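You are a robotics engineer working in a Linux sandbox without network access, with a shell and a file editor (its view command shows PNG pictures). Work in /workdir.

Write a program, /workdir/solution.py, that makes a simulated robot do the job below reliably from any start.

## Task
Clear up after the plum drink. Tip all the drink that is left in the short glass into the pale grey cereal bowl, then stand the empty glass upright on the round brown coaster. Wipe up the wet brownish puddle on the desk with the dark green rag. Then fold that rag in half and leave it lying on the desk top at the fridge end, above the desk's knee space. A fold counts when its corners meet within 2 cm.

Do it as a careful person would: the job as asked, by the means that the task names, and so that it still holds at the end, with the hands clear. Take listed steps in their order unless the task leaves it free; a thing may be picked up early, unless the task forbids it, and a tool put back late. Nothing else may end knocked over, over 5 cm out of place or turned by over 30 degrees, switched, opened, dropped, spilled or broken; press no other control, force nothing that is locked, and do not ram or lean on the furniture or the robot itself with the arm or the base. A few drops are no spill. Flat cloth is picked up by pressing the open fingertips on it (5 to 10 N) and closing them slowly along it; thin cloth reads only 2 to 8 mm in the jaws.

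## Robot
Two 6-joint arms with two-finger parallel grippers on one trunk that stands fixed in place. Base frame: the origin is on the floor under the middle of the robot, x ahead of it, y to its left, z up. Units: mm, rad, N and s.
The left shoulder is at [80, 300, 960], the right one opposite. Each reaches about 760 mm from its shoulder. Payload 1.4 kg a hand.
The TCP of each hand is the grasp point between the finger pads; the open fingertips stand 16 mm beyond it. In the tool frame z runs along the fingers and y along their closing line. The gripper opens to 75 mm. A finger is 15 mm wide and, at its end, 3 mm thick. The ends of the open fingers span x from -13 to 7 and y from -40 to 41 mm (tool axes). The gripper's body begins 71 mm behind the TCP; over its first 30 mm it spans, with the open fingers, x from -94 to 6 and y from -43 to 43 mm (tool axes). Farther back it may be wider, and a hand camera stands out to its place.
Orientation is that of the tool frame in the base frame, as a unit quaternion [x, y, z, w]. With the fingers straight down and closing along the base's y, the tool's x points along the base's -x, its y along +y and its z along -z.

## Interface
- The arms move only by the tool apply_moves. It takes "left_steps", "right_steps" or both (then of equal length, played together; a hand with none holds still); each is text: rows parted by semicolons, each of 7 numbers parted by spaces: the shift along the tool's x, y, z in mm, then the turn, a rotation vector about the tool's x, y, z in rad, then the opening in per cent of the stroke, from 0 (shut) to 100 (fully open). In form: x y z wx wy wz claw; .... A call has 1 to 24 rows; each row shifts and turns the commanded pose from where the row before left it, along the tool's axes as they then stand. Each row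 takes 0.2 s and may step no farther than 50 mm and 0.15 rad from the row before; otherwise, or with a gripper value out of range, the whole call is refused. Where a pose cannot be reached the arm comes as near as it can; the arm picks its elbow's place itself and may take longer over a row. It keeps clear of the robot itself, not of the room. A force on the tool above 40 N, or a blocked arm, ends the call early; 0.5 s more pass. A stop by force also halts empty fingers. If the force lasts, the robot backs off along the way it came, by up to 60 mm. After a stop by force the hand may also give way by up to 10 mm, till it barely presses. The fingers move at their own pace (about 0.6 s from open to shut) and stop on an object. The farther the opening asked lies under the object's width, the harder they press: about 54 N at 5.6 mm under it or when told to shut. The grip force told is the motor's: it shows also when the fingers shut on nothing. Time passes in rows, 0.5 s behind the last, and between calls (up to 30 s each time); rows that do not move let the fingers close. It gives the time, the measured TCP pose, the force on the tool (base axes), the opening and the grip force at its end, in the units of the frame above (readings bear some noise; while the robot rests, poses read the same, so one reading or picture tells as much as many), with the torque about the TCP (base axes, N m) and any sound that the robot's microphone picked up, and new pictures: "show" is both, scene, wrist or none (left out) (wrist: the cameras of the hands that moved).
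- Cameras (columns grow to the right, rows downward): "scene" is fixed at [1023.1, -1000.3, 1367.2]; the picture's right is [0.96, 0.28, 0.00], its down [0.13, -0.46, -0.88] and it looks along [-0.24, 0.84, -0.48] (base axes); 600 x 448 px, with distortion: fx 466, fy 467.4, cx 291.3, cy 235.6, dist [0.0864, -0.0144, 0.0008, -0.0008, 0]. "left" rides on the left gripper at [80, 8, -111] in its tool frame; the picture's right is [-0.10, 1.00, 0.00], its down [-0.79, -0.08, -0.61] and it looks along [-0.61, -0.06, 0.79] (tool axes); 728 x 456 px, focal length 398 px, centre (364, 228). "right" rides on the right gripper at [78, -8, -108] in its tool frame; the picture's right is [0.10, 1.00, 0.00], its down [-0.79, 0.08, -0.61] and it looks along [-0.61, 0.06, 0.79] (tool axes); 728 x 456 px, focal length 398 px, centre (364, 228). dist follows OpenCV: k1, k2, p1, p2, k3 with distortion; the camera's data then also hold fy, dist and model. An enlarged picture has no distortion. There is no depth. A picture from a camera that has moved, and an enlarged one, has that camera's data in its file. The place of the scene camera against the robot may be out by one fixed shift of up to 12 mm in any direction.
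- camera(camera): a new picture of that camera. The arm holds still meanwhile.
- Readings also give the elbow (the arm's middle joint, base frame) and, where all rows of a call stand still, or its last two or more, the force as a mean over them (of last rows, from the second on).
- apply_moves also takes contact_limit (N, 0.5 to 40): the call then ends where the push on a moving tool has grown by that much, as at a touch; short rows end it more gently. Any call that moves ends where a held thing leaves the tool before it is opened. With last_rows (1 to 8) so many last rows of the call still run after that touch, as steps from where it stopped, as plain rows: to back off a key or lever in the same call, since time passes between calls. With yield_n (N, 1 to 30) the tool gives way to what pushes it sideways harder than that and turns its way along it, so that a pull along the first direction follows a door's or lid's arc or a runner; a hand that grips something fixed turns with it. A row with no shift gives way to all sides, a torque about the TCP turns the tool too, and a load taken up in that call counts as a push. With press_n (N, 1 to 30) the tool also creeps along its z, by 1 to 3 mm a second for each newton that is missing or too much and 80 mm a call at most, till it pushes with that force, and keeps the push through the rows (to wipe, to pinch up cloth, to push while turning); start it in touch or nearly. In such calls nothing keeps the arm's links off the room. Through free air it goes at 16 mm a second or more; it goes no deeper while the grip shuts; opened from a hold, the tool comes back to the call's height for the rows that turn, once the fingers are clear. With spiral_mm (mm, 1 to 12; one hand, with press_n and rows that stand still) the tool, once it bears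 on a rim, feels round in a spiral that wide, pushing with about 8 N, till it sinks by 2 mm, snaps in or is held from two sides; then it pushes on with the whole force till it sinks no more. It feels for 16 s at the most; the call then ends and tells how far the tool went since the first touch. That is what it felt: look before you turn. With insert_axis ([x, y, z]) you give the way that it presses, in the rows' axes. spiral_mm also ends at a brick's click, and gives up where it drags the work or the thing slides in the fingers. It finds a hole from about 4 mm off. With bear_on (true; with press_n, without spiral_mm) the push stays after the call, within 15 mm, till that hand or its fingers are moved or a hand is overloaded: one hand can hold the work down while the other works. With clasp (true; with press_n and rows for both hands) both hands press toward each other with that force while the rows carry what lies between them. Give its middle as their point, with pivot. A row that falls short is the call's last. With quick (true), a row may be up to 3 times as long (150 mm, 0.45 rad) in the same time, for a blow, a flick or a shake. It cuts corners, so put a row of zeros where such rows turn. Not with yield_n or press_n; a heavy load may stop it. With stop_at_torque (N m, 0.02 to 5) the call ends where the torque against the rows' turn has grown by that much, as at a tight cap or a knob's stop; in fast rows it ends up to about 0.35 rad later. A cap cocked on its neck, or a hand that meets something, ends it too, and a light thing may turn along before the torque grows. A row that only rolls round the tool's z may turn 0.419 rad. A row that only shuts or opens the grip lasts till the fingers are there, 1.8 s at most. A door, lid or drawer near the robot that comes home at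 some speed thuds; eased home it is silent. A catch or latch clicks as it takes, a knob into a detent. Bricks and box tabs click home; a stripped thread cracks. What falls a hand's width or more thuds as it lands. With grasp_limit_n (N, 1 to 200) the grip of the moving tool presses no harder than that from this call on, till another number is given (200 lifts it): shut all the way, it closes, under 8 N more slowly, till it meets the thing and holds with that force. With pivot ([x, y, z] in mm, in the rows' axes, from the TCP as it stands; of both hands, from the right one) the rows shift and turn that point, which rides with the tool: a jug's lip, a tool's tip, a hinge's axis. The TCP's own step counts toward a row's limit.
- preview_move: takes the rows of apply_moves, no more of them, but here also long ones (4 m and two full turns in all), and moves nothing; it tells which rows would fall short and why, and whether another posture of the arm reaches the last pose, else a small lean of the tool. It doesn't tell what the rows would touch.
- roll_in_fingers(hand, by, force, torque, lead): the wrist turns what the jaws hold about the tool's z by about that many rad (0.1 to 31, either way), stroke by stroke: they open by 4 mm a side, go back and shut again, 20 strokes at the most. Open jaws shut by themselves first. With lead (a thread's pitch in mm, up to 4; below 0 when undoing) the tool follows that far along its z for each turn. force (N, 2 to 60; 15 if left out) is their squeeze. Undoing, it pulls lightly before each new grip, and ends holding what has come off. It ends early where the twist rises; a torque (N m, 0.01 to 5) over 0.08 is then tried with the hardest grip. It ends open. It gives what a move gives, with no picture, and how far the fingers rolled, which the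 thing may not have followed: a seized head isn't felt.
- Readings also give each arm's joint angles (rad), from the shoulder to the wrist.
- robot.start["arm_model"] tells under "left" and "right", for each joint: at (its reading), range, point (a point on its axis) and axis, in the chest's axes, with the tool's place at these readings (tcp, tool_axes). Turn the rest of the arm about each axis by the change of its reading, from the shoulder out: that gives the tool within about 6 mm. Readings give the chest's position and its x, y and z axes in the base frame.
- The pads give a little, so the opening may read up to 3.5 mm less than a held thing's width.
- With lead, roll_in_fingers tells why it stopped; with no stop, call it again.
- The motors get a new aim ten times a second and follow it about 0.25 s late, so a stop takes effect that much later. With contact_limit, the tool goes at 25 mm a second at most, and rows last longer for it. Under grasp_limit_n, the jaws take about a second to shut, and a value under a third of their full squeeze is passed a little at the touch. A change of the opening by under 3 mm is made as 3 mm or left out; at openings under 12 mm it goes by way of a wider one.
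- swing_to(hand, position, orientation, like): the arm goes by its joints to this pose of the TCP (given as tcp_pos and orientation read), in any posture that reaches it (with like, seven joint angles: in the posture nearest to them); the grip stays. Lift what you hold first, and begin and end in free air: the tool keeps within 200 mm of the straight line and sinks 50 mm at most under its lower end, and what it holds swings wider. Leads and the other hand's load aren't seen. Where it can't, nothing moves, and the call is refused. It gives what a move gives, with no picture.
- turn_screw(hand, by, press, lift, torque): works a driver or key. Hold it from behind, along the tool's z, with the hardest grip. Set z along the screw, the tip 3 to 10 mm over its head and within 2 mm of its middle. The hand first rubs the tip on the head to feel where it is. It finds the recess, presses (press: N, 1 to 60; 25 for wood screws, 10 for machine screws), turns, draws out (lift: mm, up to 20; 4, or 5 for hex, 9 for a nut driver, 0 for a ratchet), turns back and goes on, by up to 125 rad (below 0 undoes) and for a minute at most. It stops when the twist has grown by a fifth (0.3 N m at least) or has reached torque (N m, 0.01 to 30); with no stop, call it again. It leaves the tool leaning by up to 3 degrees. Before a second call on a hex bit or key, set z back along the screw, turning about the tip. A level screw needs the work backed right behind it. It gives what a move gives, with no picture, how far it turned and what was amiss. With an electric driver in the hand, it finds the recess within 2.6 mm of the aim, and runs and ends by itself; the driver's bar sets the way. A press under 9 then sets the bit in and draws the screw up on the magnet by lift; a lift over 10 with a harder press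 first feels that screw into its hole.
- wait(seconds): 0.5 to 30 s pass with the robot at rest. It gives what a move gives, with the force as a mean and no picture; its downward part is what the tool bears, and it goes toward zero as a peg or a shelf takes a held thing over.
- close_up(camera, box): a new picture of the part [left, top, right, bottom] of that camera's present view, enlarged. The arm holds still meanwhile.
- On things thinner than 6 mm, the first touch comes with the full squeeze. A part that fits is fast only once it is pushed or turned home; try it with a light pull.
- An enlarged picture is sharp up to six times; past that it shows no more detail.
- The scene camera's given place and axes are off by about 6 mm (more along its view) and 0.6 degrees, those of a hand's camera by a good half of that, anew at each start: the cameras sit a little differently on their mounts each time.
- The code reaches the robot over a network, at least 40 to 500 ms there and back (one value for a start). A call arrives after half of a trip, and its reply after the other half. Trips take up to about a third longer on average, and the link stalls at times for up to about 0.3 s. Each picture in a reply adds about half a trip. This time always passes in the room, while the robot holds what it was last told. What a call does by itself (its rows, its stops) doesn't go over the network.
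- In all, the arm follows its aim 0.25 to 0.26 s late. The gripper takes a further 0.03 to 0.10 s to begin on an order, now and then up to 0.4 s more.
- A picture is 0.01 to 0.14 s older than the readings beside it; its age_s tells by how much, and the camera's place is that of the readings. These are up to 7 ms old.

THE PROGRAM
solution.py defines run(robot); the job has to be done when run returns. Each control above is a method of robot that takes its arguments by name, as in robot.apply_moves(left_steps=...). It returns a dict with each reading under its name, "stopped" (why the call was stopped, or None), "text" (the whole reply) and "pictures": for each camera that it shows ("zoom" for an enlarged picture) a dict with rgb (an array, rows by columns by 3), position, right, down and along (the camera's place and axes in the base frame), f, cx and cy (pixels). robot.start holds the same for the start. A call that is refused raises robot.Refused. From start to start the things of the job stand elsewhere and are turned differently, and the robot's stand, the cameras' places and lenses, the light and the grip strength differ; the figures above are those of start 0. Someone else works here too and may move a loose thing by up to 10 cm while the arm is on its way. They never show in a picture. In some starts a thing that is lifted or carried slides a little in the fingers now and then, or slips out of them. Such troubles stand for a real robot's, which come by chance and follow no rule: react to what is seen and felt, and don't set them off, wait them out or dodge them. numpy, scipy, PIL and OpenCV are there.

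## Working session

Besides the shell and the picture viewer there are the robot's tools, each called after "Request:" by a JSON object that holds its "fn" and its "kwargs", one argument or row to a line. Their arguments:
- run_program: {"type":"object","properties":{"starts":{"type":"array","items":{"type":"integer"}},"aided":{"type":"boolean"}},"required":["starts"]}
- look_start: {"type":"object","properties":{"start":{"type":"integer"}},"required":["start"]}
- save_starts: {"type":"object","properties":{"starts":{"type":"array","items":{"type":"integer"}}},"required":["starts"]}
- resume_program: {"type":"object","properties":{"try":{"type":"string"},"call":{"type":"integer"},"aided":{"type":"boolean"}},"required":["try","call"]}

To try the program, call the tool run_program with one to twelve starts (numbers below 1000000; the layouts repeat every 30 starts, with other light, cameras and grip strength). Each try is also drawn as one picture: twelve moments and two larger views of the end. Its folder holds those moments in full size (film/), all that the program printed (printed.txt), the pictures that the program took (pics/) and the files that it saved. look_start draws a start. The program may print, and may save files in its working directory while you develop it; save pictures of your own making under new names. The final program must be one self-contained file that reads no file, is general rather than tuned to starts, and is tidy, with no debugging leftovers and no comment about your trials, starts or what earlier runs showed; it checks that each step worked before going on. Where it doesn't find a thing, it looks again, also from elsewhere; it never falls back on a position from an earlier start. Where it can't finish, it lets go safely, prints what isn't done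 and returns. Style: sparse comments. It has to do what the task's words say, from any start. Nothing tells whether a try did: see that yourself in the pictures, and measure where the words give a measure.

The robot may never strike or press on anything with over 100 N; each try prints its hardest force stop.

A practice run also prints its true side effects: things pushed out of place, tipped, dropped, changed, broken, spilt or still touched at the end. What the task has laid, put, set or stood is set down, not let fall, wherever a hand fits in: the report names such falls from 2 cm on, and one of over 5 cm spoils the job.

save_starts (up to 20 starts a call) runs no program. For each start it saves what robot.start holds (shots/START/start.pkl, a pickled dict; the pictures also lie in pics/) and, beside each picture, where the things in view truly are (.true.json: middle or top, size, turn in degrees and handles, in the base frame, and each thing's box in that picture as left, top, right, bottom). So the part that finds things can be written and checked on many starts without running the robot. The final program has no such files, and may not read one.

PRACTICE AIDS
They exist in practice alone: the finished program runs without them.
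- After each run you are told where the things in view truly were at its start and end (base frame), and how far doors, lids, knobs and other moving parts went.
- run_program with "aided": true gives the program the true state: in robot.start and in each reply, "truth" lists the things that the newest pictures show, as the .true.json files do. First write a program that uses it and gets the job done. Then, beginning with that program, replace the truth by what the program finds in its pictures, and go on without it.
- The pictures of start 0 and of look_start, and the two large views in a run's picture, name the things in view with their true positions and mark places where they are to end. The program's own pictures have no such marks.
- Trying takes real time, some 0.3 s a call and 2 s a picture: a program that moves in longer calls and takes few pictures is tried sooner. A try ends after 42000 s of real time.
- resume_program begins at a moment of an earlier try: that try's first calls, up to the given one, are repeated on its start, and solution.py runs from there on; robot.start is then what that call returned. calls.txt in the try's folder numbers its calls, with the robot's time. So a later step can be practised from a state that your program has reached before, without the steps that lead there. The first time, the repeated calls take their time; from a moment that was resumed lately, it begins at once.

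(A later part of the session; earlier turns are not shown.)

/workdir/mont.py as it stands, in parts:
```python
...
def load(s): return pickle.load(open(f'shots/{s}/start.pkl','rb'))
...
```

View /workdir/v/scene_0.png

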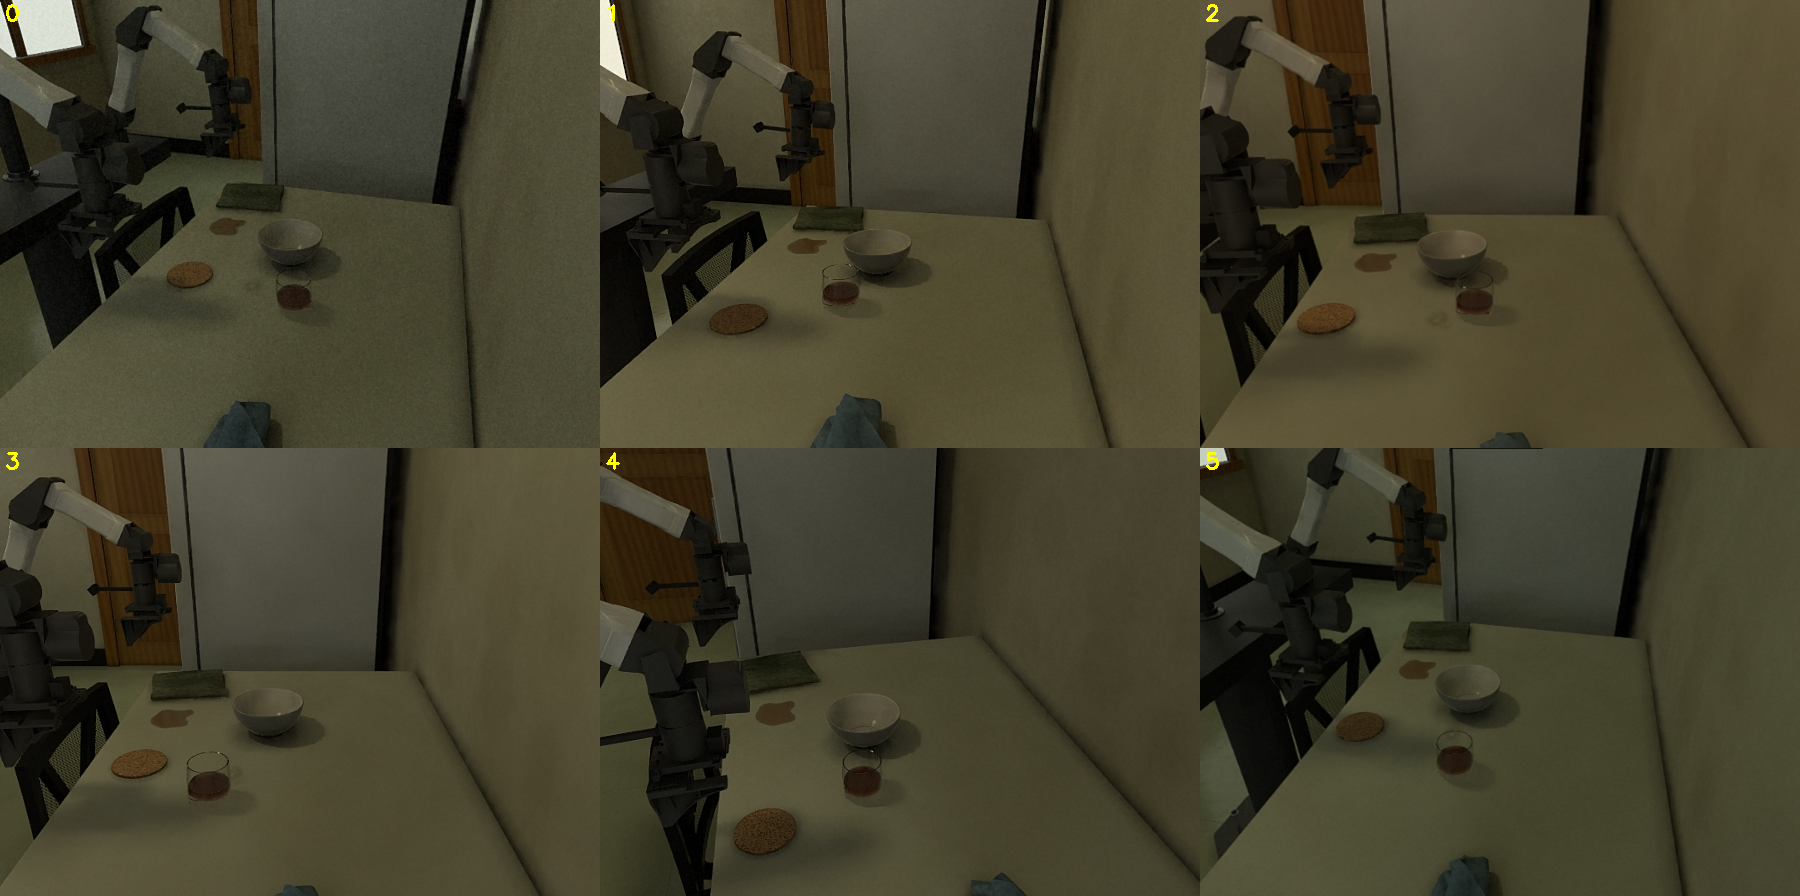

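View /workdir/v/scene_6.png

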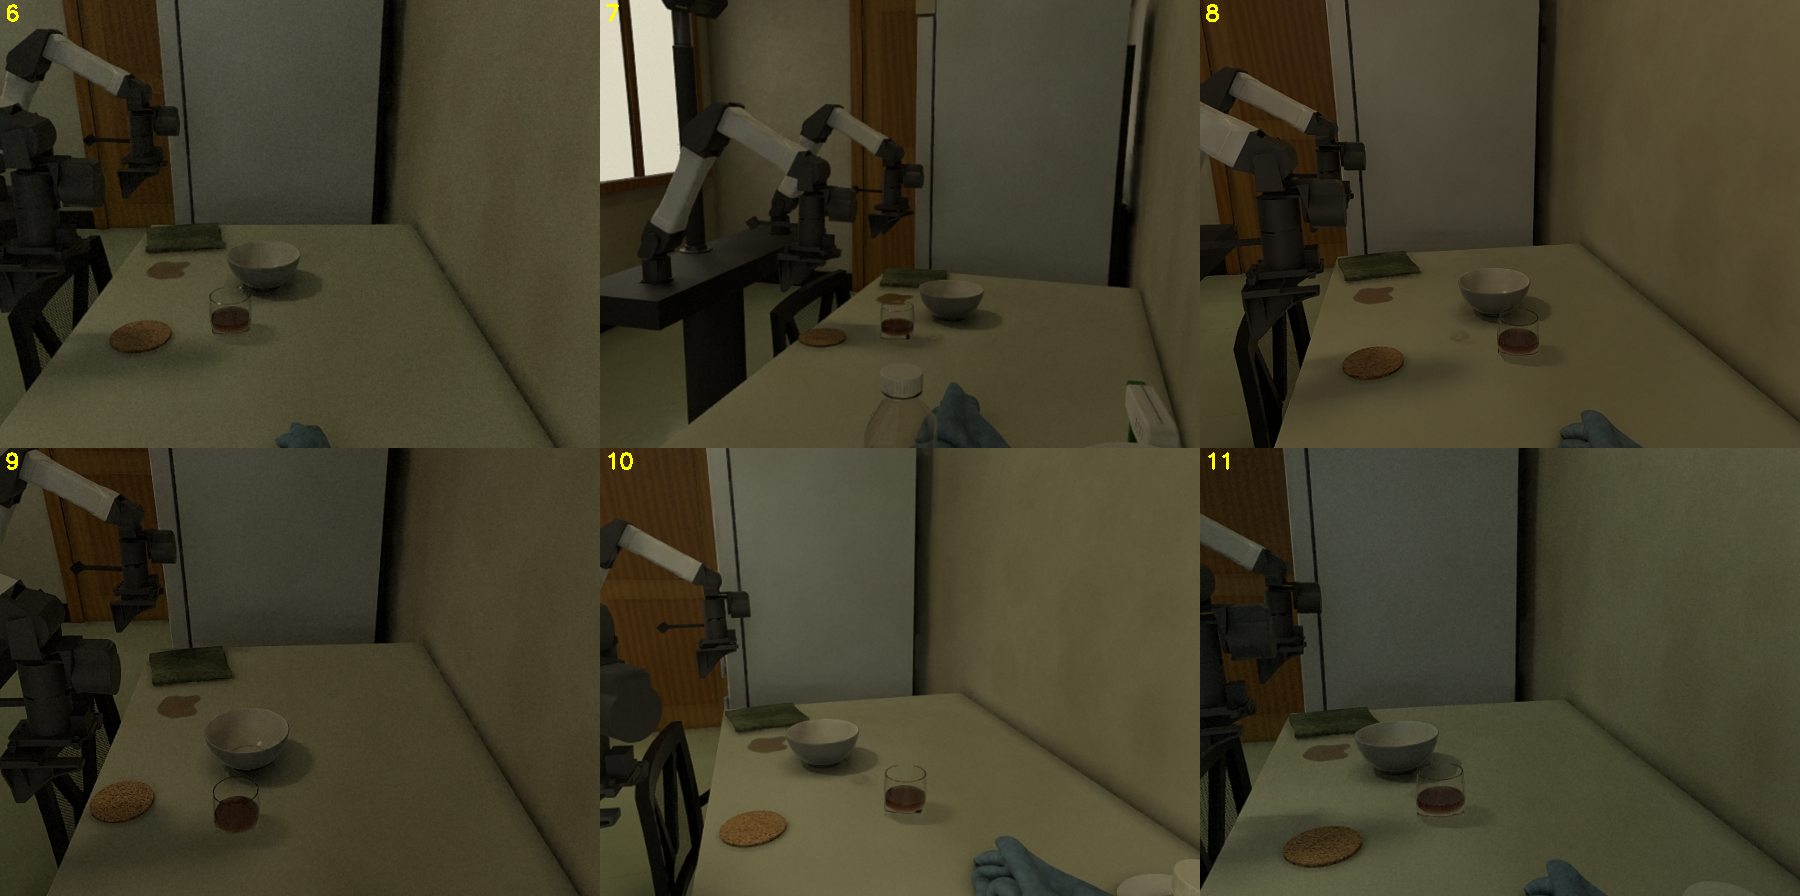

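View /workdir/v/scene_24.png

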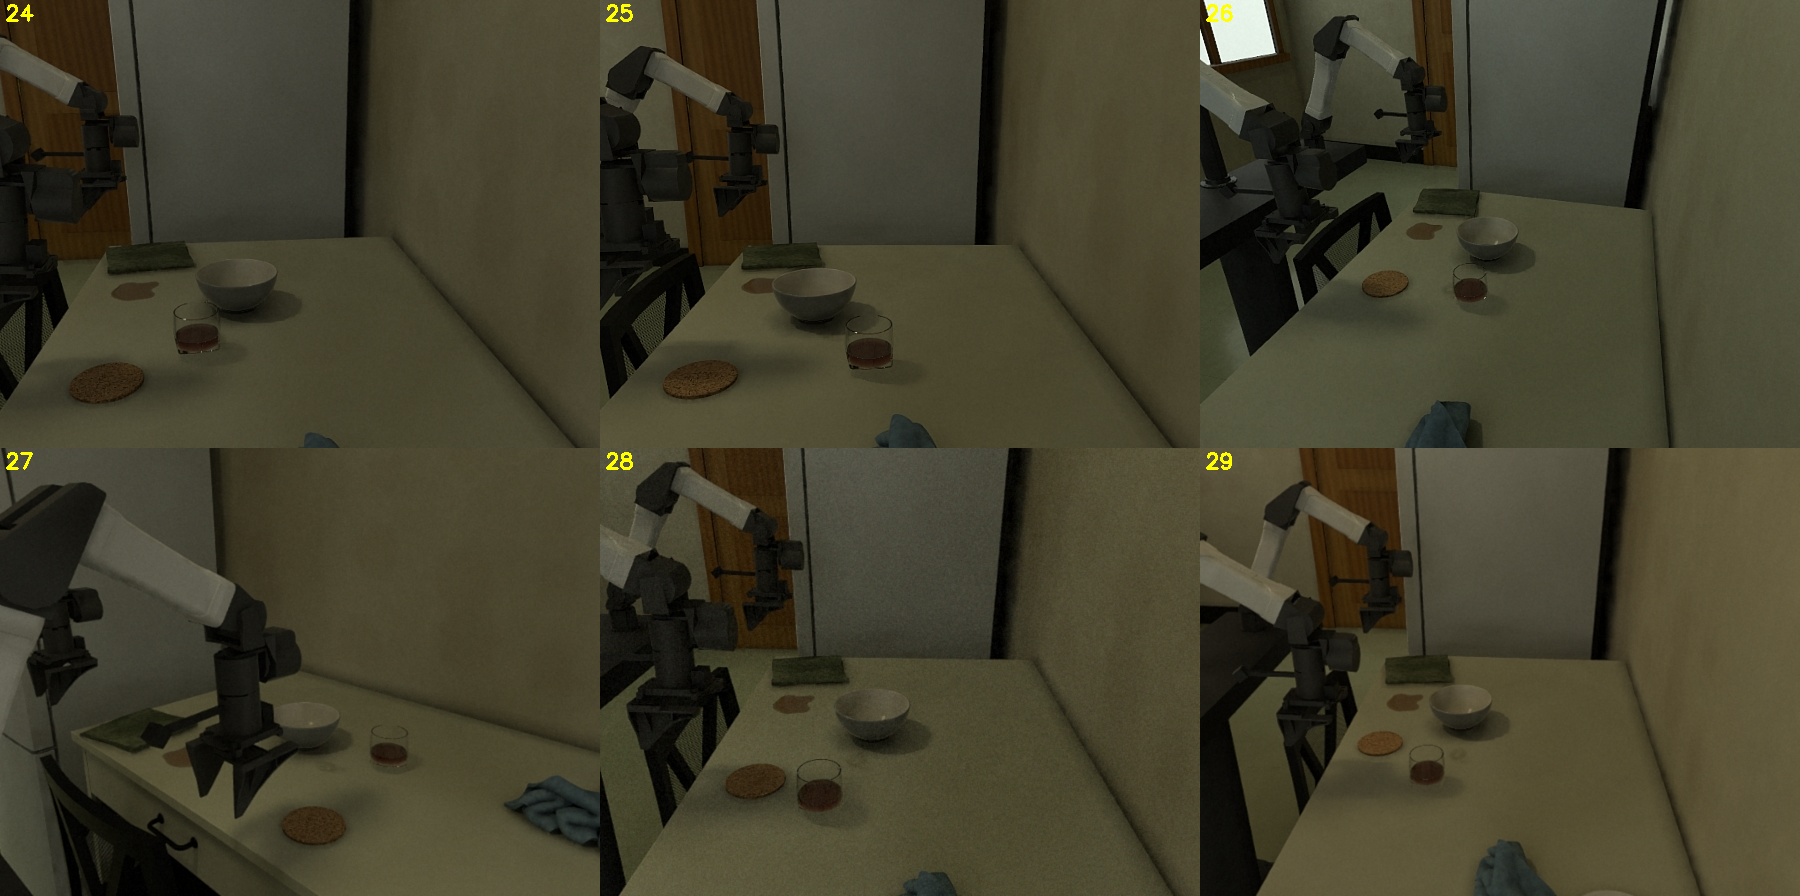

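Request:
{"fn": "look_start", "kwargs": {
  "start": 27
}}

```text
time: 0.0
left_tcp_pos: [397.6, 303.0, 884.9]
left_orientation: [0.0, 1.0, 0.005, 0.001]
left_contact_force: [0.8, -0.1, 0.1]
left_wrist_torque: [0.01, 0.0, 0.0]
left_opening: 75.0
left_grasp_force: 0.1
left_joint angles: [-0.005, 0.466, 0.0, 1.628, 1.045, 1.58, -0.003]
left_elbow: [199.1, 301.0, 1195.9]
right_tcp_pos: [396.9, -302.5, 883.7]
right_orientation: [0.0, 1.0, -0.002, -0.001]
right_contact_force: [-0.1, -0.8, -0.4]
right_wrist_torque: [0.01, 0.01, -0.01]
right_opening: 75.0
right_grasp_force: 0.0
right_joint angles: [-0.005, 0.468, 0.0, 1.63, 1.044, 1.574, -0.005]
right_elbow: [199.1, -300.9, 1195.8]
chest position: [0.1, 0.2, 960.1]
chest axes: [[1.0, 0.0, 0.0], [0.0, 1.0, 0.0], [0.0, 0.0, 1.0]]
pictures: runs/003_start27/pics/000_scene.png, runs/003_start27/pics/000_right.png, runs/003_start27/pics/000_left.png
```

View /workdir/runs/003_start27/pics/000_scene.png

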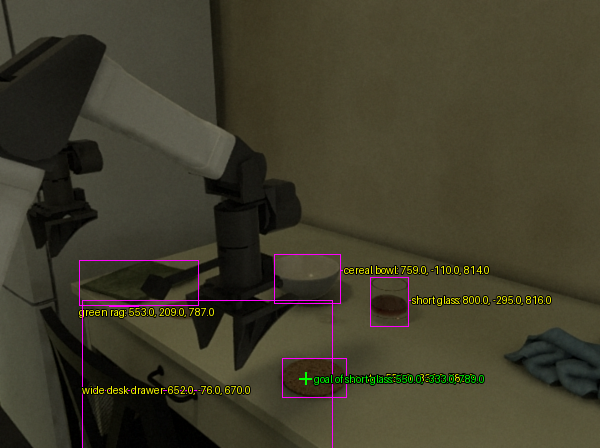

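```bash
cd /workdir; python3 -c "
import pickle,numpy as np,cv2
ims=[]
for s in [1,4,5,13]:
    im=pickle.load(open(f'shots/{s}/start.pkl','rb'))['pictures']['left']['rgb']
    im=(255*(im/255.)**0.6).astype(np.uint8); ims.append(im)
M=np.vstack([np.hstack(ims[:2]),np.hstack(ims[2:])])
cv2.imwrite('v/left4.png',M[...,::-1])
"; python3 -c "import mujoco; print(mujoco.__version__)"; python3 -c "import numba" ; which gcc g++ cc
```

```text
3.10.0Traceback (most recent call last):
  File "<string>", line 1, in <module>
    import numba
ModuleNotFoundError: No module named 'numba'
which: no gcc in (/usr/local/sbin:/usr/local/bin:/usr/sbin:/usr/bin:/sbin:/bin)
which: no g++ in (/usr/local/sbin:/usr/local/bin:/usr/sbin:/usr/bin:/sbin:/bin)
which: no cc in (/usr/local/sbin:/usr/local/bin:/usr/sbin:/usr/bin:/sbin:/bin)
```

View /workdir/v/left4.png

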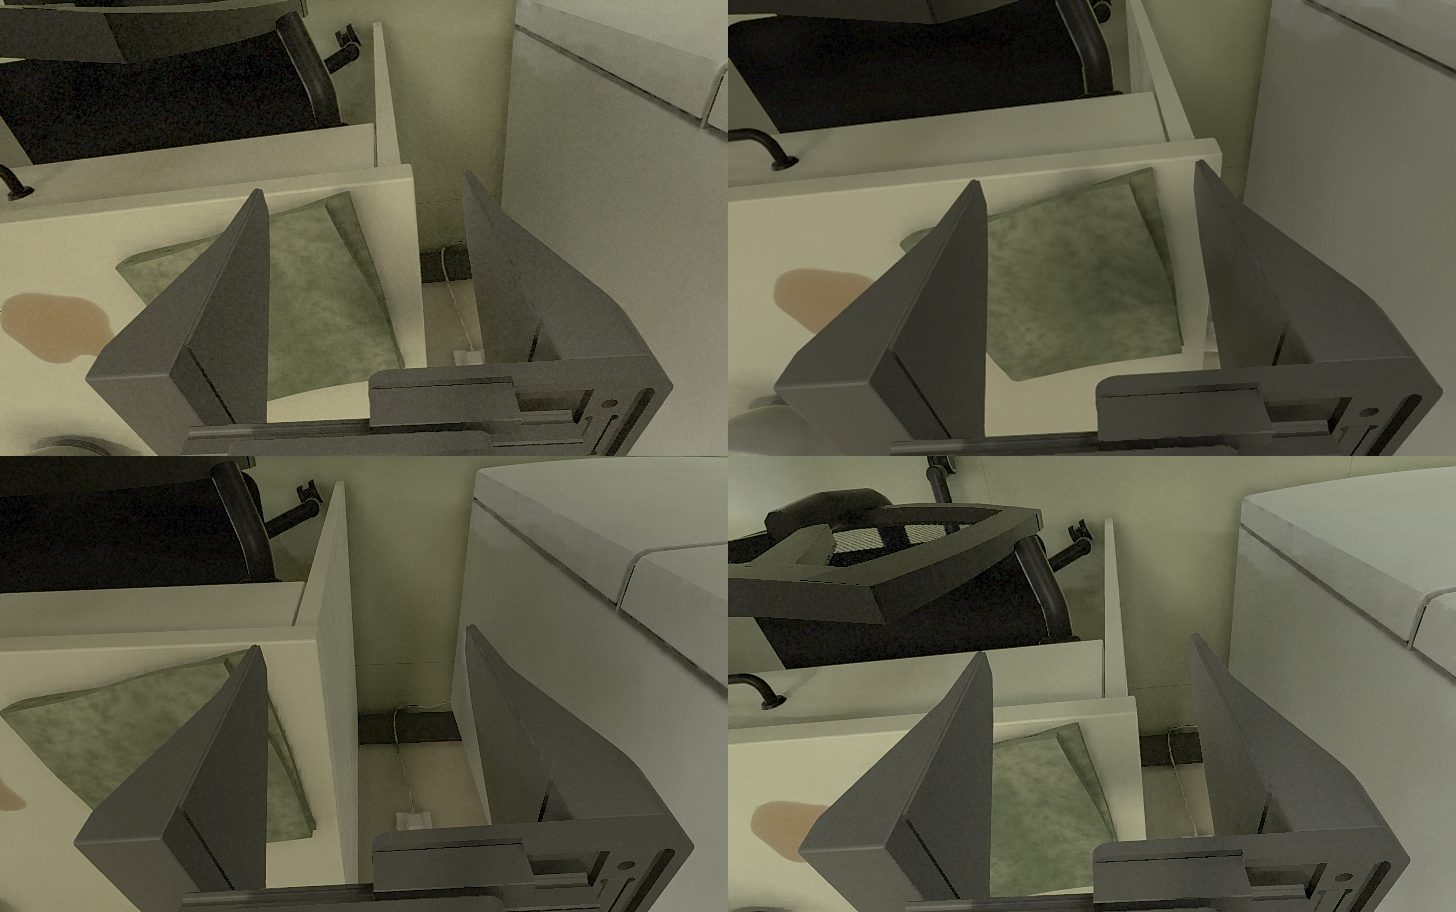

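```bash
cd /workdir; cat > kin.py <<'E'
import numpy as np
from scipy.spatial.transform import Rotation as Rot
def rot(v): return Rot.from_rotvec(v).as_matrix()
def rotvec(R): return Rot.from_matrix(R).as_rotvec()
class Chain:
    def __init__(s,start,side):
        m=start['arm_model'][side]
        s.idx=[i for i,a in enumerate(m['axis']) if np.linalg.norm(a)>.5]
        C=np.array(start['chest axes'],float).T; o=np.array(start['chest position'],float)
        s.at=np.array(m['at'])[s.idx]; s.lim=np.array(m['range'])[s.idx]
        s.pt=np.array(m['point'])[s.idx]@C.T+o
        s.ax=np.array(m['axis'])[s.idx]@C.T; s.ax/=np.linalg.norm(s.ax,axis=1)[:,None]
        s.p0=C@np.array(m['tcp'])+o
        u,_,vt=np.linalg.svd(C@np.array(m['tool_axes']).T); s.R0=u@vt
        s.K=[np.array([[0,-a[2],a[1]],[a[2],0,-a[0]],[-a[1],a[0],0]]) for a in s.ax]
    def fk(s,q,full=False):
        R=np.eye(3);t=np.zeros(3);P=[];A=[]
        for i in range(6):
            P.append(R@s.pt[i]+t);A.append(R@s.ax[i])
            d=q[i]-s.at[i];K=s.K[i]
            Ri=np.eye(3)+np.sin(d)*K+(1-np.cos(d))*K@K
            t=t+R@(s.pt[i]-Ri@s.pt[i]);R=R@Ri
        if full: return R@s.p0+t,R@s.R0,np.array(P),np.array(A)
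        return R@s.p0+t,R@s.R0
    def ik(s,p,R,q=None,margin=0.0,it=40):
        q=s.at.copy() if q is None else np.array(q,float)
        for _ in range(it):
            pp,RR,P,A=s.fk(q,True)
            e=np.r_[p-pp,200*rotvec(R@RR.T)]
            if np.linalg.norm(e)<.05: break
            J=np.vstack([np.cross(A,pp-P).T,200*A.T])
            dq=np.linalg.solve(J.T@J+30*np.eye(6),J.T@e)
            q=np.clip(q+dq*min(1,.4/np.abs(dq).max()),s.lim[:,0]+margin,s.lim[:,1]-margin)
        return q,np.linalg.norm(e)
def aim(heading,pitch,roll=0):
    """tool pointing along heading (deg), pitch below horizontal (deg)"""
    h,t=np.radians([heading,pitch])
    z=np.array([np.cos(h)*np.cos(t),np.sin(h)*np.cos(t),-np.sin(t)])
    y=np.array([-np.sin(h),np.cos(h),0])
    return np.c_[np.cross(y,z),y,z]@rot([0,0,np.radians(roll)])
E
cat > t1.py <<'E'
from kin import *
import pickle
d=pickle.load(open('shots/0/start.pkl','rb'))
c=Chain(d,'right')
for z in (790,820,835,845,900,950):
  out=[]
  for th in (0,10,15,20,25,30,35,40,45,50,60,70,80,90):
    q=None;best=None
    for x in range(450,900,4):
        q2,e=c.ik(np.array([x,-300,z]),aim(0,th),q)
        if e<.5: best=x;q=q2
        elif best: break
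    out.append((th,best))
  print(z,out)
print(np.round(q,2))
E
python3 t1.py
cat > solution.py <<'E'
import time, os, sys
import numpy as np
def run(robot):
    print(os.getcwd(), os.listdir('.'), __file__)
    print([m for m in dir(robot) if not m.startswith('_')])
    t=time.time()
    r=robot.close_up(camera='scene', box=[250,210,350,325]); print(time.time()-t, r['text'])
    print({k:v for k,v in r['pictures']['zoom'].items() if k!='rgb'}, r['pictures']['zoom']['rgb'].shape)
    r=robot.close_up(camera='scene', box=[195,165,305,245])
    r=robot.close_up(camera='scene', box=[160,40,290,170])
    t=time.time()
    r=robot.apply_moves(left_steps=';'.join(['0 0 -20 0 0 0 100']*4),right_steps=';'.join(['0 0 -20 0 0 0 100']*4),show='both'); print(time.time()-t, r['text'])
    print(list(r.keys()))
    for i in range(3):
        t=time.time()
        r=robot.apply_moves(left_steps='0 0 0 0 0 0 100',right_steps='0 0 0 0 0 0 100'); print(time.time()-t, r['time'], r['left_tcp_pos'], r['right_tcp_pos'])
    t=time.time()
    r=robot.apply_moves(left_steps=';'.join(['0 0 0 0 -0.1 0 100']*6),right_steps=';'.join(['0 0 0 0 -0.1 0 100']*6),show='both'); print(time.time()-t, r['text'])
    r=robot.preview_move(right_steps='0 0 600 0 0 0 100'); print(r)
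    t=time.time()
    r=robot.wait(seconds=10); print(time.time()-t, r['text'])
E
```

```text
790 [(0, 818), (10, 818), (15, 810), (20, 802), (25, 794), (30, 782), (35, 766), (40, 750), (45, 734), (50, 714), (60, 674), (70, 630), (80, 590), (90, 546)]
820 [(0, 826), (10, 822), (15, 814), (20, 806), (25, 794), (30, 782), (35, 766), (40, 750), (45, 730), (50, 710), (60, 670), (70, 626), (80, 582), (90, 542)]
835 [(0, 830), (10, 822), (15, 814), (20, 806), (25, 794), (30, 778), (35, 766), (40, 746), (45, 730), (50, 710), (60, 666), (70, 622), (80, 578), (90, 538)]
845 [(0, 830), (10, 822), (15, 814), (20, 806), (25, 794), (30, 778), (35, 762), (40, 746), (45, 726), (50, 706), (60, 666), (70, 622), (80, 578), (90, 534)]
900 [(0, 834), (10, 822), (15, 814), (20, 802), (25, 786), (30, 770), (35, 754), (40, 734), (45, 714), (50, 694), (60, 650), (70, 602), (80, 558), (90, 510)]
950 [(0, 834), (10, 818), (15, 806), (20, 794), (25, 778), (30, 758), (35, 738), (40, 718), (45, 698), (50, 674), (60, 626), (70, 582), (80, 534), (90, 474)]
[0.   0.8  0.82 1.52 1.57 0.  ]
```

Request:
{"fn": "run_program", "kwargs": {
  "starts": [0],
  "aided": true
}}

```text
start 0: the program ran to its end; ended at 19 s after 10 calls; force stops 0; side effects: none; picture: runs/004_start0/film.png
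truly, at the start (base frame, mm): short glass middle [819.0, -266.0, 816.0], turned -33.0 degrees; cereal bowl middle [760.0, -90.0, 814.0], turned -41.0 degrees; coaster middle [566.0, -218.0, 783.0], turned -69.0 degrees; green rag middle [553.0, 209.0, 787.0], its own corners [[446.0, 281.0, 783.0], [449.0, 266.0, 790.0], [626.0, 300.0, 790.0], [625.0, 303.0, 783.0]], 53% lying open; wide desk drawer middle [652.0, -76.0, 670.0], slid to 0.0 (shut 0.0, open 340.0)
truly, at the end (base frame, mm): short glass middle [819.0, -266.0, 816.0], turned -33.0 degrees; cereal bowl middle [760.0, -90.0, 814.0], turned -41.0 degrees; coaster middle [566.0, -218.0, 783.0], turned -69.0 degrees; green rag middle [553.0, 209.0, 787.0], its own corners [[446.0, 281.0, 783.0], [449.0, 266.0, 790.0], [626.0, 300.0, 790.0], [625.0, 303.0, 783.0]], 53% lying open
truly, parts that move: wide desk drawer slides from 0 (shut) to 340 (open) mm: 0 at the start, 0 to 0 on the way, 0 at the end
0, 2.04, 0.637, 1.576, -0.005]
left_elbow: [49.9, 300.0, 1222.0]
right_tcp_pos: [398.3, -300.8, 964.2]
right_orientation: [-0.002, 0.956, 0.003, 0.292]
right_contact_force: [4.2, -0.5, 1.2]
right_wrist_torque: [0.01, 0.09, 0.04]
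right_opening: 75.0
right_grasp_force: 0.0
right_joint angles: [-0.007, -0.112, 0.0, 2.059, 0.6, 1.56, -0.007]
right_elbow: [51.1, -299.7, 1222.1]
left joints allow a turn about the tool's z of: [2.094, -2.094]
right joints allow a turn about the tool's z of: [2.094, -2.094]
chest position: [0.0, -0.1, 960.0]
chest axes: [[1.0, 0.0, 0.0], [0.0, 1.0, 0.0], [0.0, 0.0, 1.0]]
{'stopped': None, 'text': 'right hand would fall short: row 1 (row 1: the arm is stretched; short by 120.0 mm and 0.0 rad; no clear posture reaches the last pose from here)', 'right hand would fall short': 'row 1 (row 1: the arm is stretched; short by 120.0 mm and 0.0 rad; no clear posture reaches the last pose from here)', 'truth': [{'name': 'short glass', 'centre': [819.0, -266.0, 816.0], 'size': [71.0, 71.0, 72.0], 'yaw': -33.0, 'tilt': 0, 'foot_top_z': [780.0, 852.0]}, {'name': 'cereal bowl', 'centre': [760.0, -90.0, 814.0], 'size': [150.0, 148.0, 68.0], 'yaw': -41.0, 'tilt': 0, 'foot_top_z': [780.0, 848.0]}, {'name': 'coaster', 'centre': [566.0, -218.0, 783.0], 'size': [100.0, 100.0, 6.0], 'yaw': -69.0, 'tilt': 0, 'foot_top_z': [780.0, 786.0]}, {'name': 'green rag', 'centre': [553.0, 209.0, 787.0], 'corners': [[658.0, 140.0, 784.0], [625.0, 303.0, 783.0], [446.0, 281.0, 783.0], [481.0, 112.0, 791.0]], 'top_z': 793.0, 'own_corners': [[446.0, 281.0, 783.0], [449.0, 266.0, 790.0], [626.0, 300.0, 790.0], [625.0, 303.0, 783.0]], 'lies_open': 0.53}], 'pictures': {}}
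13.03986644744873 time: 19.0
left_tcp_pos: [394.7, 301.3, 967.9]
left_orientation: [0.002, 0.959, 0.003, 0.285]
left_contact_force: [2.4, -1.1, 1.7]
left_mean force: [2.84, -0.47, 1.39]
left_wrist_torque: [0.0, 0.04, 0.03]
left_opening: 75.0
left_grasp_force: 0.1
left_joint angles: [0.0, -0.115, 0.0, 2.042, 0.637, 1.576, -0.005]
left_elbow: [49.9, 300.0, 1222.0]
right_tcp_pos: [397.5, -300.9, 963.8]
right_orientation: [-0.002, 0.956, 0.003, 0.292]
right_contact_force: [2.7, -0.1, 0.9]
right_mean force: [3.23, -0.39, 1.24]
right_wrist_torque: [-0.01, 0.02, 0.01]
right_opening: 75.0
right_grasp_force: 0.0
right_joint angles: [-0.007, -0.113, 0.0, 2.061, 0.6, 1.56, -0.007]
right_elbow: [49.8, -300.1, 1222.0]
chest position: [0.0, -0.1, 960.0]
chest axes: [[1.0, 0.0, 0.0], [0.0, 1.0, 0.0], [0.0, 0.0, 1.0]]
```

```bash
cd /workdir; ls -R runs/004_start0 | head -60; cat runs/004_start0/calls.txt; grep -v -E '^(left|right|chest)' runs/004_start0/printed.txt | cut -c1-700 | head -20; sed -n 4,30p runs/004_start0/printed.txt | cut -c1-200
```

```text
runs/004_start0:
calls.txt
film
film.png
pics
printed.txt
solution.py

runs/004_start0/film:
00_0s.png
01_0s.png
02_3s.png
03_3s.png
04_3s.png
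05_8s.png
06_8s.png
07_19s.png
08_19s.png
09_19s.png
10_19s.png
11_19s.png

runs/004_start0/pics:
000_left.json
000_left.png
000_right.json
000_right.png
000_scene.json
000_scene.png
001_zoom.json
001_zoom.png
002_zoom.json
002_zoom.png
003_zoom.json
003_zoom.png
004_left.json
004_left.png
004_right.json
004_right.png
004_scene.json
004_scene.png
008_left.json
008_left.png
008_right.json
008_right.png
008_scene.json
008_scene.png
1 0.2 s close_up
2 0.5 s close_up
3 0.9 s close_up
4 2.5 s apply_moves
5 3.8 s apply_moves
6 4.7 s apply_moves
7 5.7 s apply_moves
8 7.8 s apply_moves
9 8.3 s preview_move
10 19.0 s wait
/workdir/runs/004_start0 ['.link', 'solution.py', 'printed.txt', 'pics'] solution.py
['Refused', 'start']
1.2480640411376953 3.91 times; it has an f, cx and cy of its own
{'position': array([ 1023.1, -1000.3,  1367.2]), 'right': array([0.9609, 0.2768, 0.    ]), 'down': array([ 0.1339, -0.4646, -0.8753]), 'along': array([-0.2423,  0.8411, -0.4835]), 'f': 1820.7, 'cx': 266.0, 'cy': 99.6, 'age_s': 0.05} (447, 600, 3)
3.3747949600219727 time: 2.5
['stopped', 'text', 'time', 'left_tcp_pos', 'left_orientation', 'left_contact_force', 'left_wrist_torque', 'left_opening', 'left_grasp_force', 'left_joint angles', 'left_elbow', 'right_tcp_pos', 'right_orientation', 'right_contact_force', 'right_wrist_torque', 'right_opening', 'right_grasp_force', 'right_joint angles', 'right_elbow', "left joints allow a turn about the tool's z of", "right joints allow a turn about the tool's z of", 'chest position', 'chest axes', 'truth', 'pictures']
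1.617140769958496 3.8 [393.0, 300.6, 960.9] [397.2, -301.2, 957.1]
1.2510550022125244 4.7 [393.0, 300.6, 961.0] [397.2, -301.2, 957.2]
1.2234406471252441 5.7 [393.0, 300.6, 961.0] [397.3, -301.2, 957.3]
4.178217649459839 time: 7.8
{'stopped': None, 'text': 'right hand would fall short: row 1 (row 1: the arm is stretched; short by 120.0 mm and 0.0 rad; no clear posture reaches the last pose from here)', 'right hand would fall short': 'row 1 (row 1: the arm is stretched; short by 120.0 mm and 0.0 rad; no clear posture reaches the last pose from here)', 'truth': [{'name': 'short glass', 'centre': [819.0, -266.0, 816.0], 'size': [71.0, 71.0, 72.0], 'yaw': -33.0, 'tilt': 0, 'foot_top_z': [780.0, 852.0]}, {'name': 'cereal bowl', 'centre': [760.0, -90.0, 814.0], 'size': [150.0, 148.0, 68.0], 'yaw': -41.0, 'tilt': 0, 'foot_top_z': [780.0, 848.0]}, {'name': 'coaster', 'centre': [566.0, -218.0, 783.0], 'size': [100.0, 100.0, 6.
13.03986644744873 time: 19.0
{'position': array([ 1023.1, -1000.3,  1367.2]), 'right': array([0.9609, 0.2768, 0.    ]), 'down': array([ 0.1339, -0.4646, -0.8753]), 'along': array([-0.2423,  0.8411, -0.4835]), 'f': 1820.7, 'cx': 2
3.3747949600219727 time: 2.5
left_tcp_pos: [392.8, 300.6, 960.9]
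left_orientation: [0.004, 1.0, 0.003, -0.016]
left_contact_force: [0.4, -0.2, -2.5]
left_wrist_torque: [0.01, -0.04, 0.0]
left_opening: 75.0
left_grasp_force: 0.0
left_joint angles: [0.002, 0.44, 0.0, 1.368, 1.365, 1.576, -0.007]
left_elbow: [192.0, 300.0, 1199.0]
right_tcp_pos: [397.0, -301.0, 957.0]
right_orientation: [0.0, 1.0, 0.003, -0.009]
right_contact_force: [-2.3, 0.2, -3.2]
right_wrist_torque: [-0.02, -0.08, 0.04]
right_opening: 75.0
right_grasp_force: 0.0
right_joint angles: [-0.005, 0.442, 0.0, 1.377, 1.34, 1.567, -0.005]
right_elbow: [192.9, -301.2, 1199.0]
left joints allow a turn about the tool's z of: [2.094, -2.094]
right joints allow a turn about the tool's z of: [2.094, -2.094]
chest position: [0.0, -0.1, 960.0]
chest axes: [[1.0, 0.0, 0.0], [0.0, 1.0, 0.0], [0.0, 0.0, 1.0]]
['stopped', 'text', 'time', 'left_tcp_pos', 'left_orientation', 'left_contact_force', 'left_wrist_torque', 'left_opening', 'left_grasp_force', 'left_joint angles', 'left_elbow', 'right_tcp_pos', 'righ
1.617140769958496 3.8 [393.0, 300.6, 960.9] [397.2, -301.2, 957.1]
1.2510550022125244 4.7 [393.0, 300.6, 961.0] [397.2, -301.2, 957.2]
1.2234406471252441 5.7 [393.0, 300.6, 961.0] [397.3, -301.2, 957.3]
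4.178217649459839 time: 7.8
```

View /workdir/runs/004_start0/film.png

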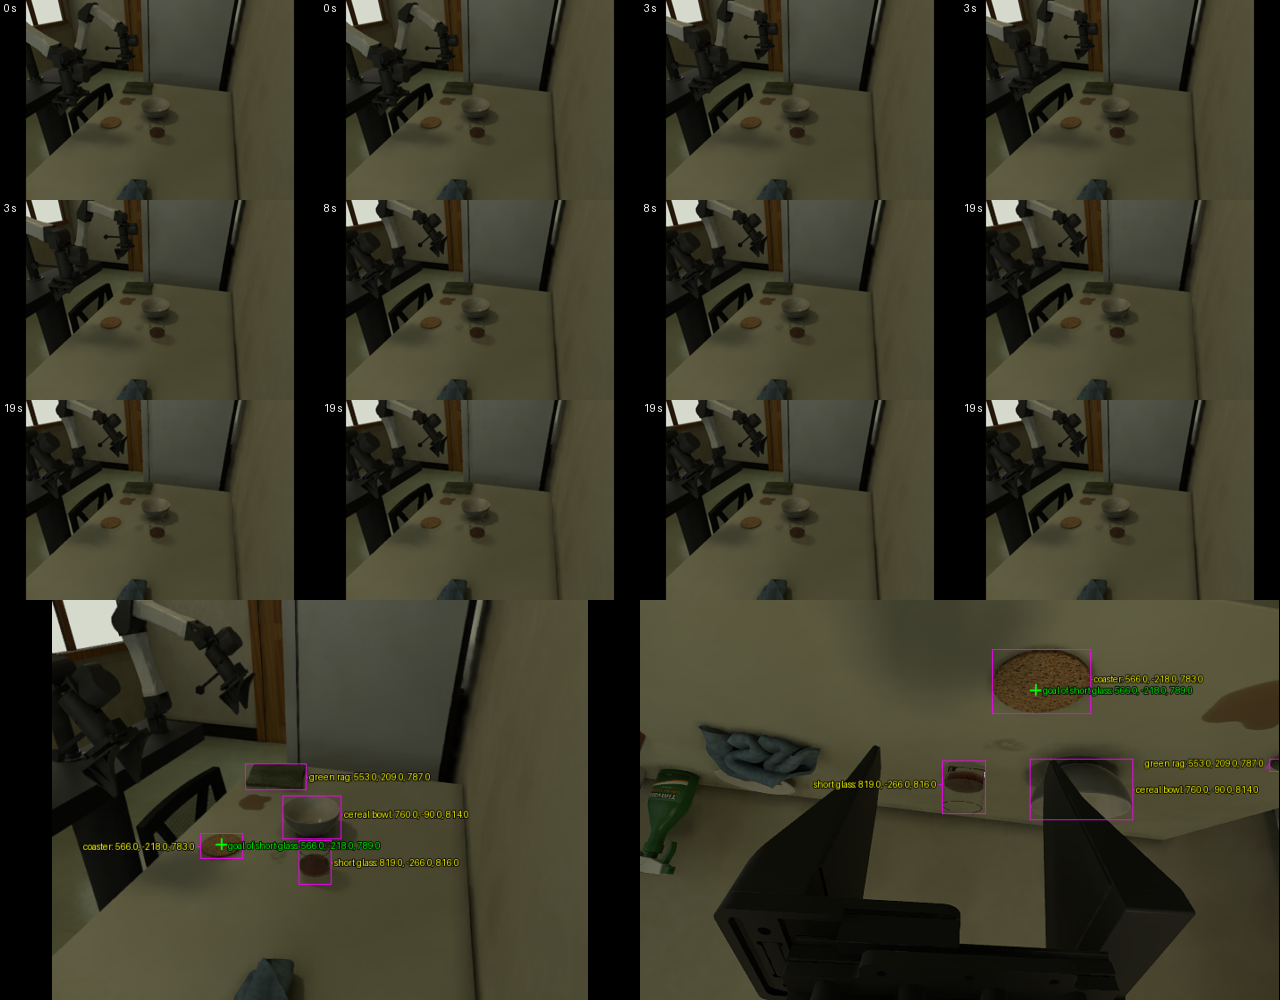

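```bash
cd /workdir; cat > show.py <<'E'
import sys,cv2,numpy as np
# usage: show.py out cols scale files...
out=sys.argv[1];cols=int(sys.argv[2]);sc=float(sys.argv[3]);ims=[]
for f in sys.argv[4:]:
    im=cv2.imread(f)
    im=(255*np.clip(im/max(1,np.percentile(im,97))*0.85,0,1)**0.75).astype(np.uint8)
    if ('_left' in f or '_right' in f) : im=im[::-1,::-1].copy()
    im=cv2.resize(im,None,fx=sc,fy=sc,interpolation=cv2.INTER_AREA if sc<1 else cv2.INTER_CUBIC)
    cv2.putText(im,f.split('/')[-1][:-4],(4,14),0,0.45,(0,255,255),1); ims.append(im)
H=max(i.shape[0] for i in ims);W=max(i.shape[1] for i in ims)
rows=-(-len(ims)//cols);M=np.zeros((H*rows,W*cols,3),np.uint8)
for k,i in enumerate(ims): M[k//cols*H:k//cols*H+i.shape[0],k%cols*W:k%cols*W+i.shape[1]]=i
cv2.imwrite(out,M)
E
P=runs/004_start0/pics; python3 show.py v/a.png 2 1 $P/001_zoom.png $P/002_zoom.png $P/003_zoom.png $P/008_left.png
```

```text
(no output)
```

View /workdir/v/a.png

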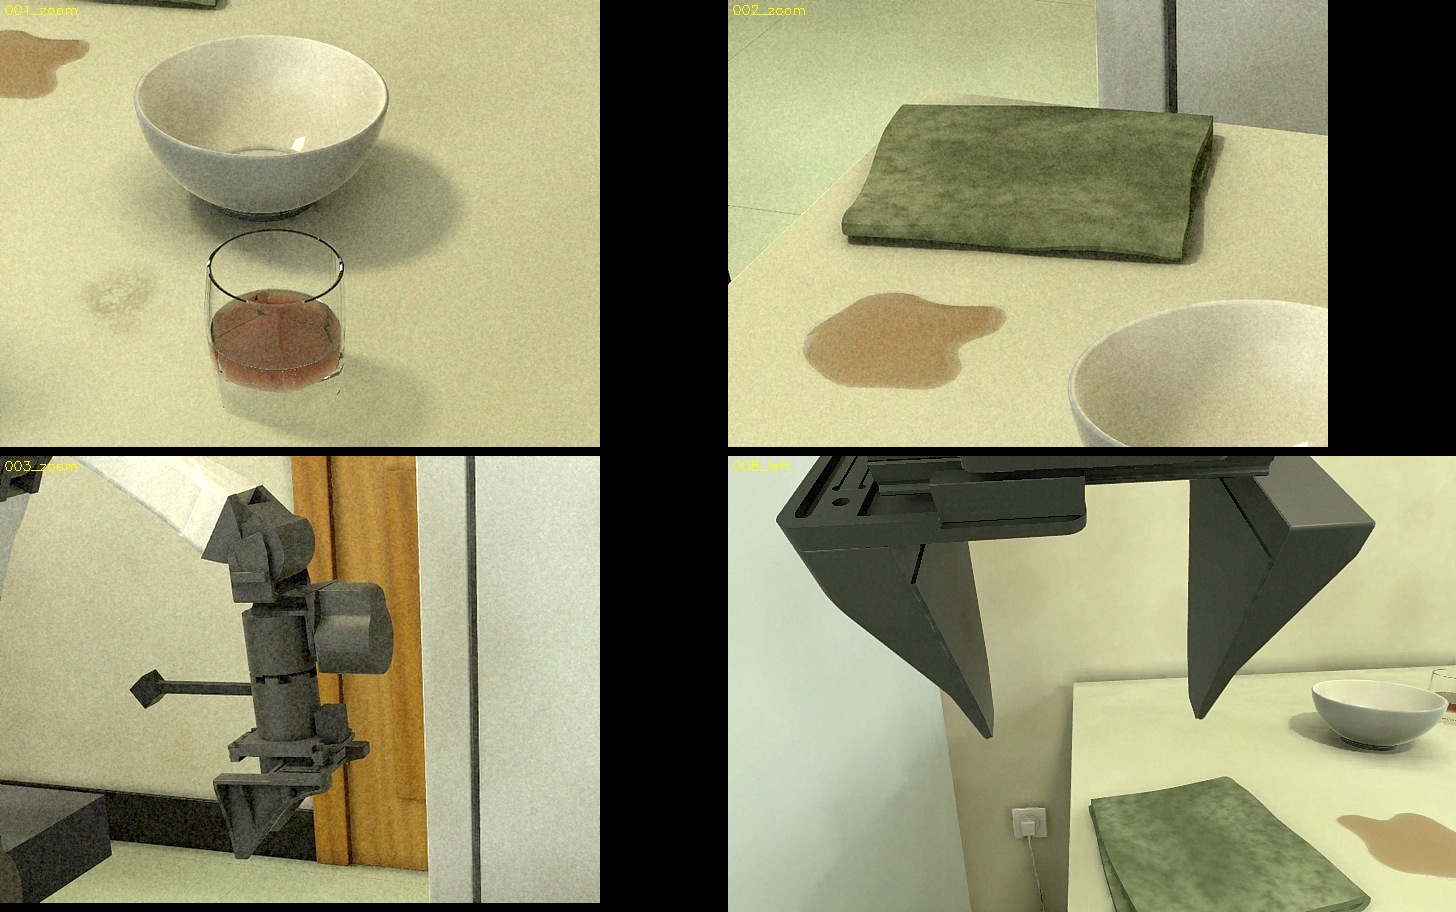

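```bash
cd /workdir; cat > dev.py <<'E'
import numpy as np, pickle, time
from kin import *
class Arm(Chain):
    def __init__(s,robot,side,log):
        super().__init__(robot.start,side); s.robot=robot; s.side=side; s.log=log
        s.read(robot.start); s.cp=s.p.copy(); s.cR=s.R.copy(); s.claw=100*s.opening/75
    def read(s,r):
        k=s.side
        if k+'_tcp_pos' not in r: return r
        s.p=np.array(r[k+'_tcp_pos'],float); s.R=Rot.from_quat(r[k+'_orientation']).as_matrix()
        s.q=np.array(r[k+'_joint angles'])[s.idx]; s.F=np.array(r[k+'_contact_force']); s.opening=r[k+'_opening']; s.last=r
        return r
    def rows(s,poses,step=30,turn=.1):
        out=[];p,R=s.cp,s.cR
        for w in poses:
            P,Q=w[0],w[1]; claw=w[2] if len(w)>2 else s.claw
            v=rotvec(R.T@Q); n=max(1,int(np.ceil(max(np.linalg.norm(P-p)/step,np.linalg.norm(v)/turn))))
            for i in range(1,n+1): out.append((p+(P-p)*i/n,R@rot(v*i/n),claw))
            p,R=P,Q
        return out
    def play(s,path,tag='',**kw):
        show=kw.pop('show',None)
        for k in range(0,len(path),24):
            txt=[]
            for P,Q,c in path[k:k+24]:
                txt.append(' '.join('%.4f'%x for x in np.r_[s.cR.T@(P-s.cp),rotvec(s.cR.T@Q),c])); s.cp,s.cR,s.claw=np.array(P,float),Q,c
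            a={s.side+'_steps':';'.join(txt)}
            if show and k+24>=len(path): a['show']=show
            r=s.read(s.robot.apply_moves(**a,**kw))
            s.log.append(dict(side=s.side,tag=tag,cp=s.cp.copy(),cR=s.cR.copy(),r=r))
            if r['stopped']:
                print('   STOP',r['stopped']); s.cp,s.cR=s.p.copy(),s.R.copy(); break
        print('%s %-10s t=%.1f cmd %s got %s dR %s F %s open %.1f'%(s.side[0],tag,r['time'],np.round(s.cp),np.round(s.p-s.cp,1),np.round(np.degrees(rotvec(s.R@s.cR.T)),1),s.F,s.opening),flush=True)
        return r
    def go(s,p,R=None,claw=None,step=30,turn=.1,tag='',**kw):
        return s.play(s.rows([(np.array(p,float),s.cR if R is None else R,s.claw if claw is None else claw)],step,turn),tag,**kw)
def truth(r,name):
    return next(t for t in r['truth'] if t['name']==name)
def save(log): pickle.dump(log,open('log.pkl','wb'))
E
cat > solution.py <<'E'
import sys; sys.path.insert(0,'/workdir')
from dev import *
def run(robot):
    log=[dict(start=robot.start)]
    R=Arm(robot,'right',log); L=Arm(robot,'left',log)
    for x,y,z,h,t,ro in [(400,-300,980,0,70,0),(450,-300,1000,10,65,0),(520,-250,1000,10,70,0),(560,-250,960,10,70,0),(560,-250,960,10,55,0),(600,-270,930,5,45,0),(620,-280,900,0,35,0),
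        (560,-250,980,10,60,35),(560,-250,980,10,60,-35),(560,-250,980,10,50,80),(560,-250,980,35,60,0),(560,-250,980,-20,60,0),(500,-100,980,25,70,0),(450,-300,1000,10,65,0),(400,-400,980,0,70,0)]:
        if R.ik(np.array([x,y,z]),aim(h,t,ro),R.q)[1]>1: print('skip',x,y,z,h,t,ro); continue
        R.go([x,y,z],aim(h,t,ro),show='wrist',tag='cal')
    for x,y,z,h,t,ro in [(400,280,980,0,70,0),(450,230,1000,-10,65,0),(520,200,1000,-10,70,0),(540,150,960,-15,70,0),(540,150,960,-15,55,0),(540,150,900,-15,60,0),(560,100,900,-20,50,0),
        (520,100,980,-20,60,35),(520,100,980,-20,60,-35),(520,100,980,-20,60,-80),(520,100,980,-45,60,0),(520,100,980,5,60,0),(500,0,980,-30,65,0),(450,230,1000,-10,65,0)]:
        if L.ik(np.array([x,y,z]),aim(h,t,ro),L.q)[1]>1: print('skip',x,y,z,h,t,ro); continue
        L.go([x,y,z],aim(h,t,ro),show='wrist',tag='cal')
    save(log)
E
```

```text
(no output)
```

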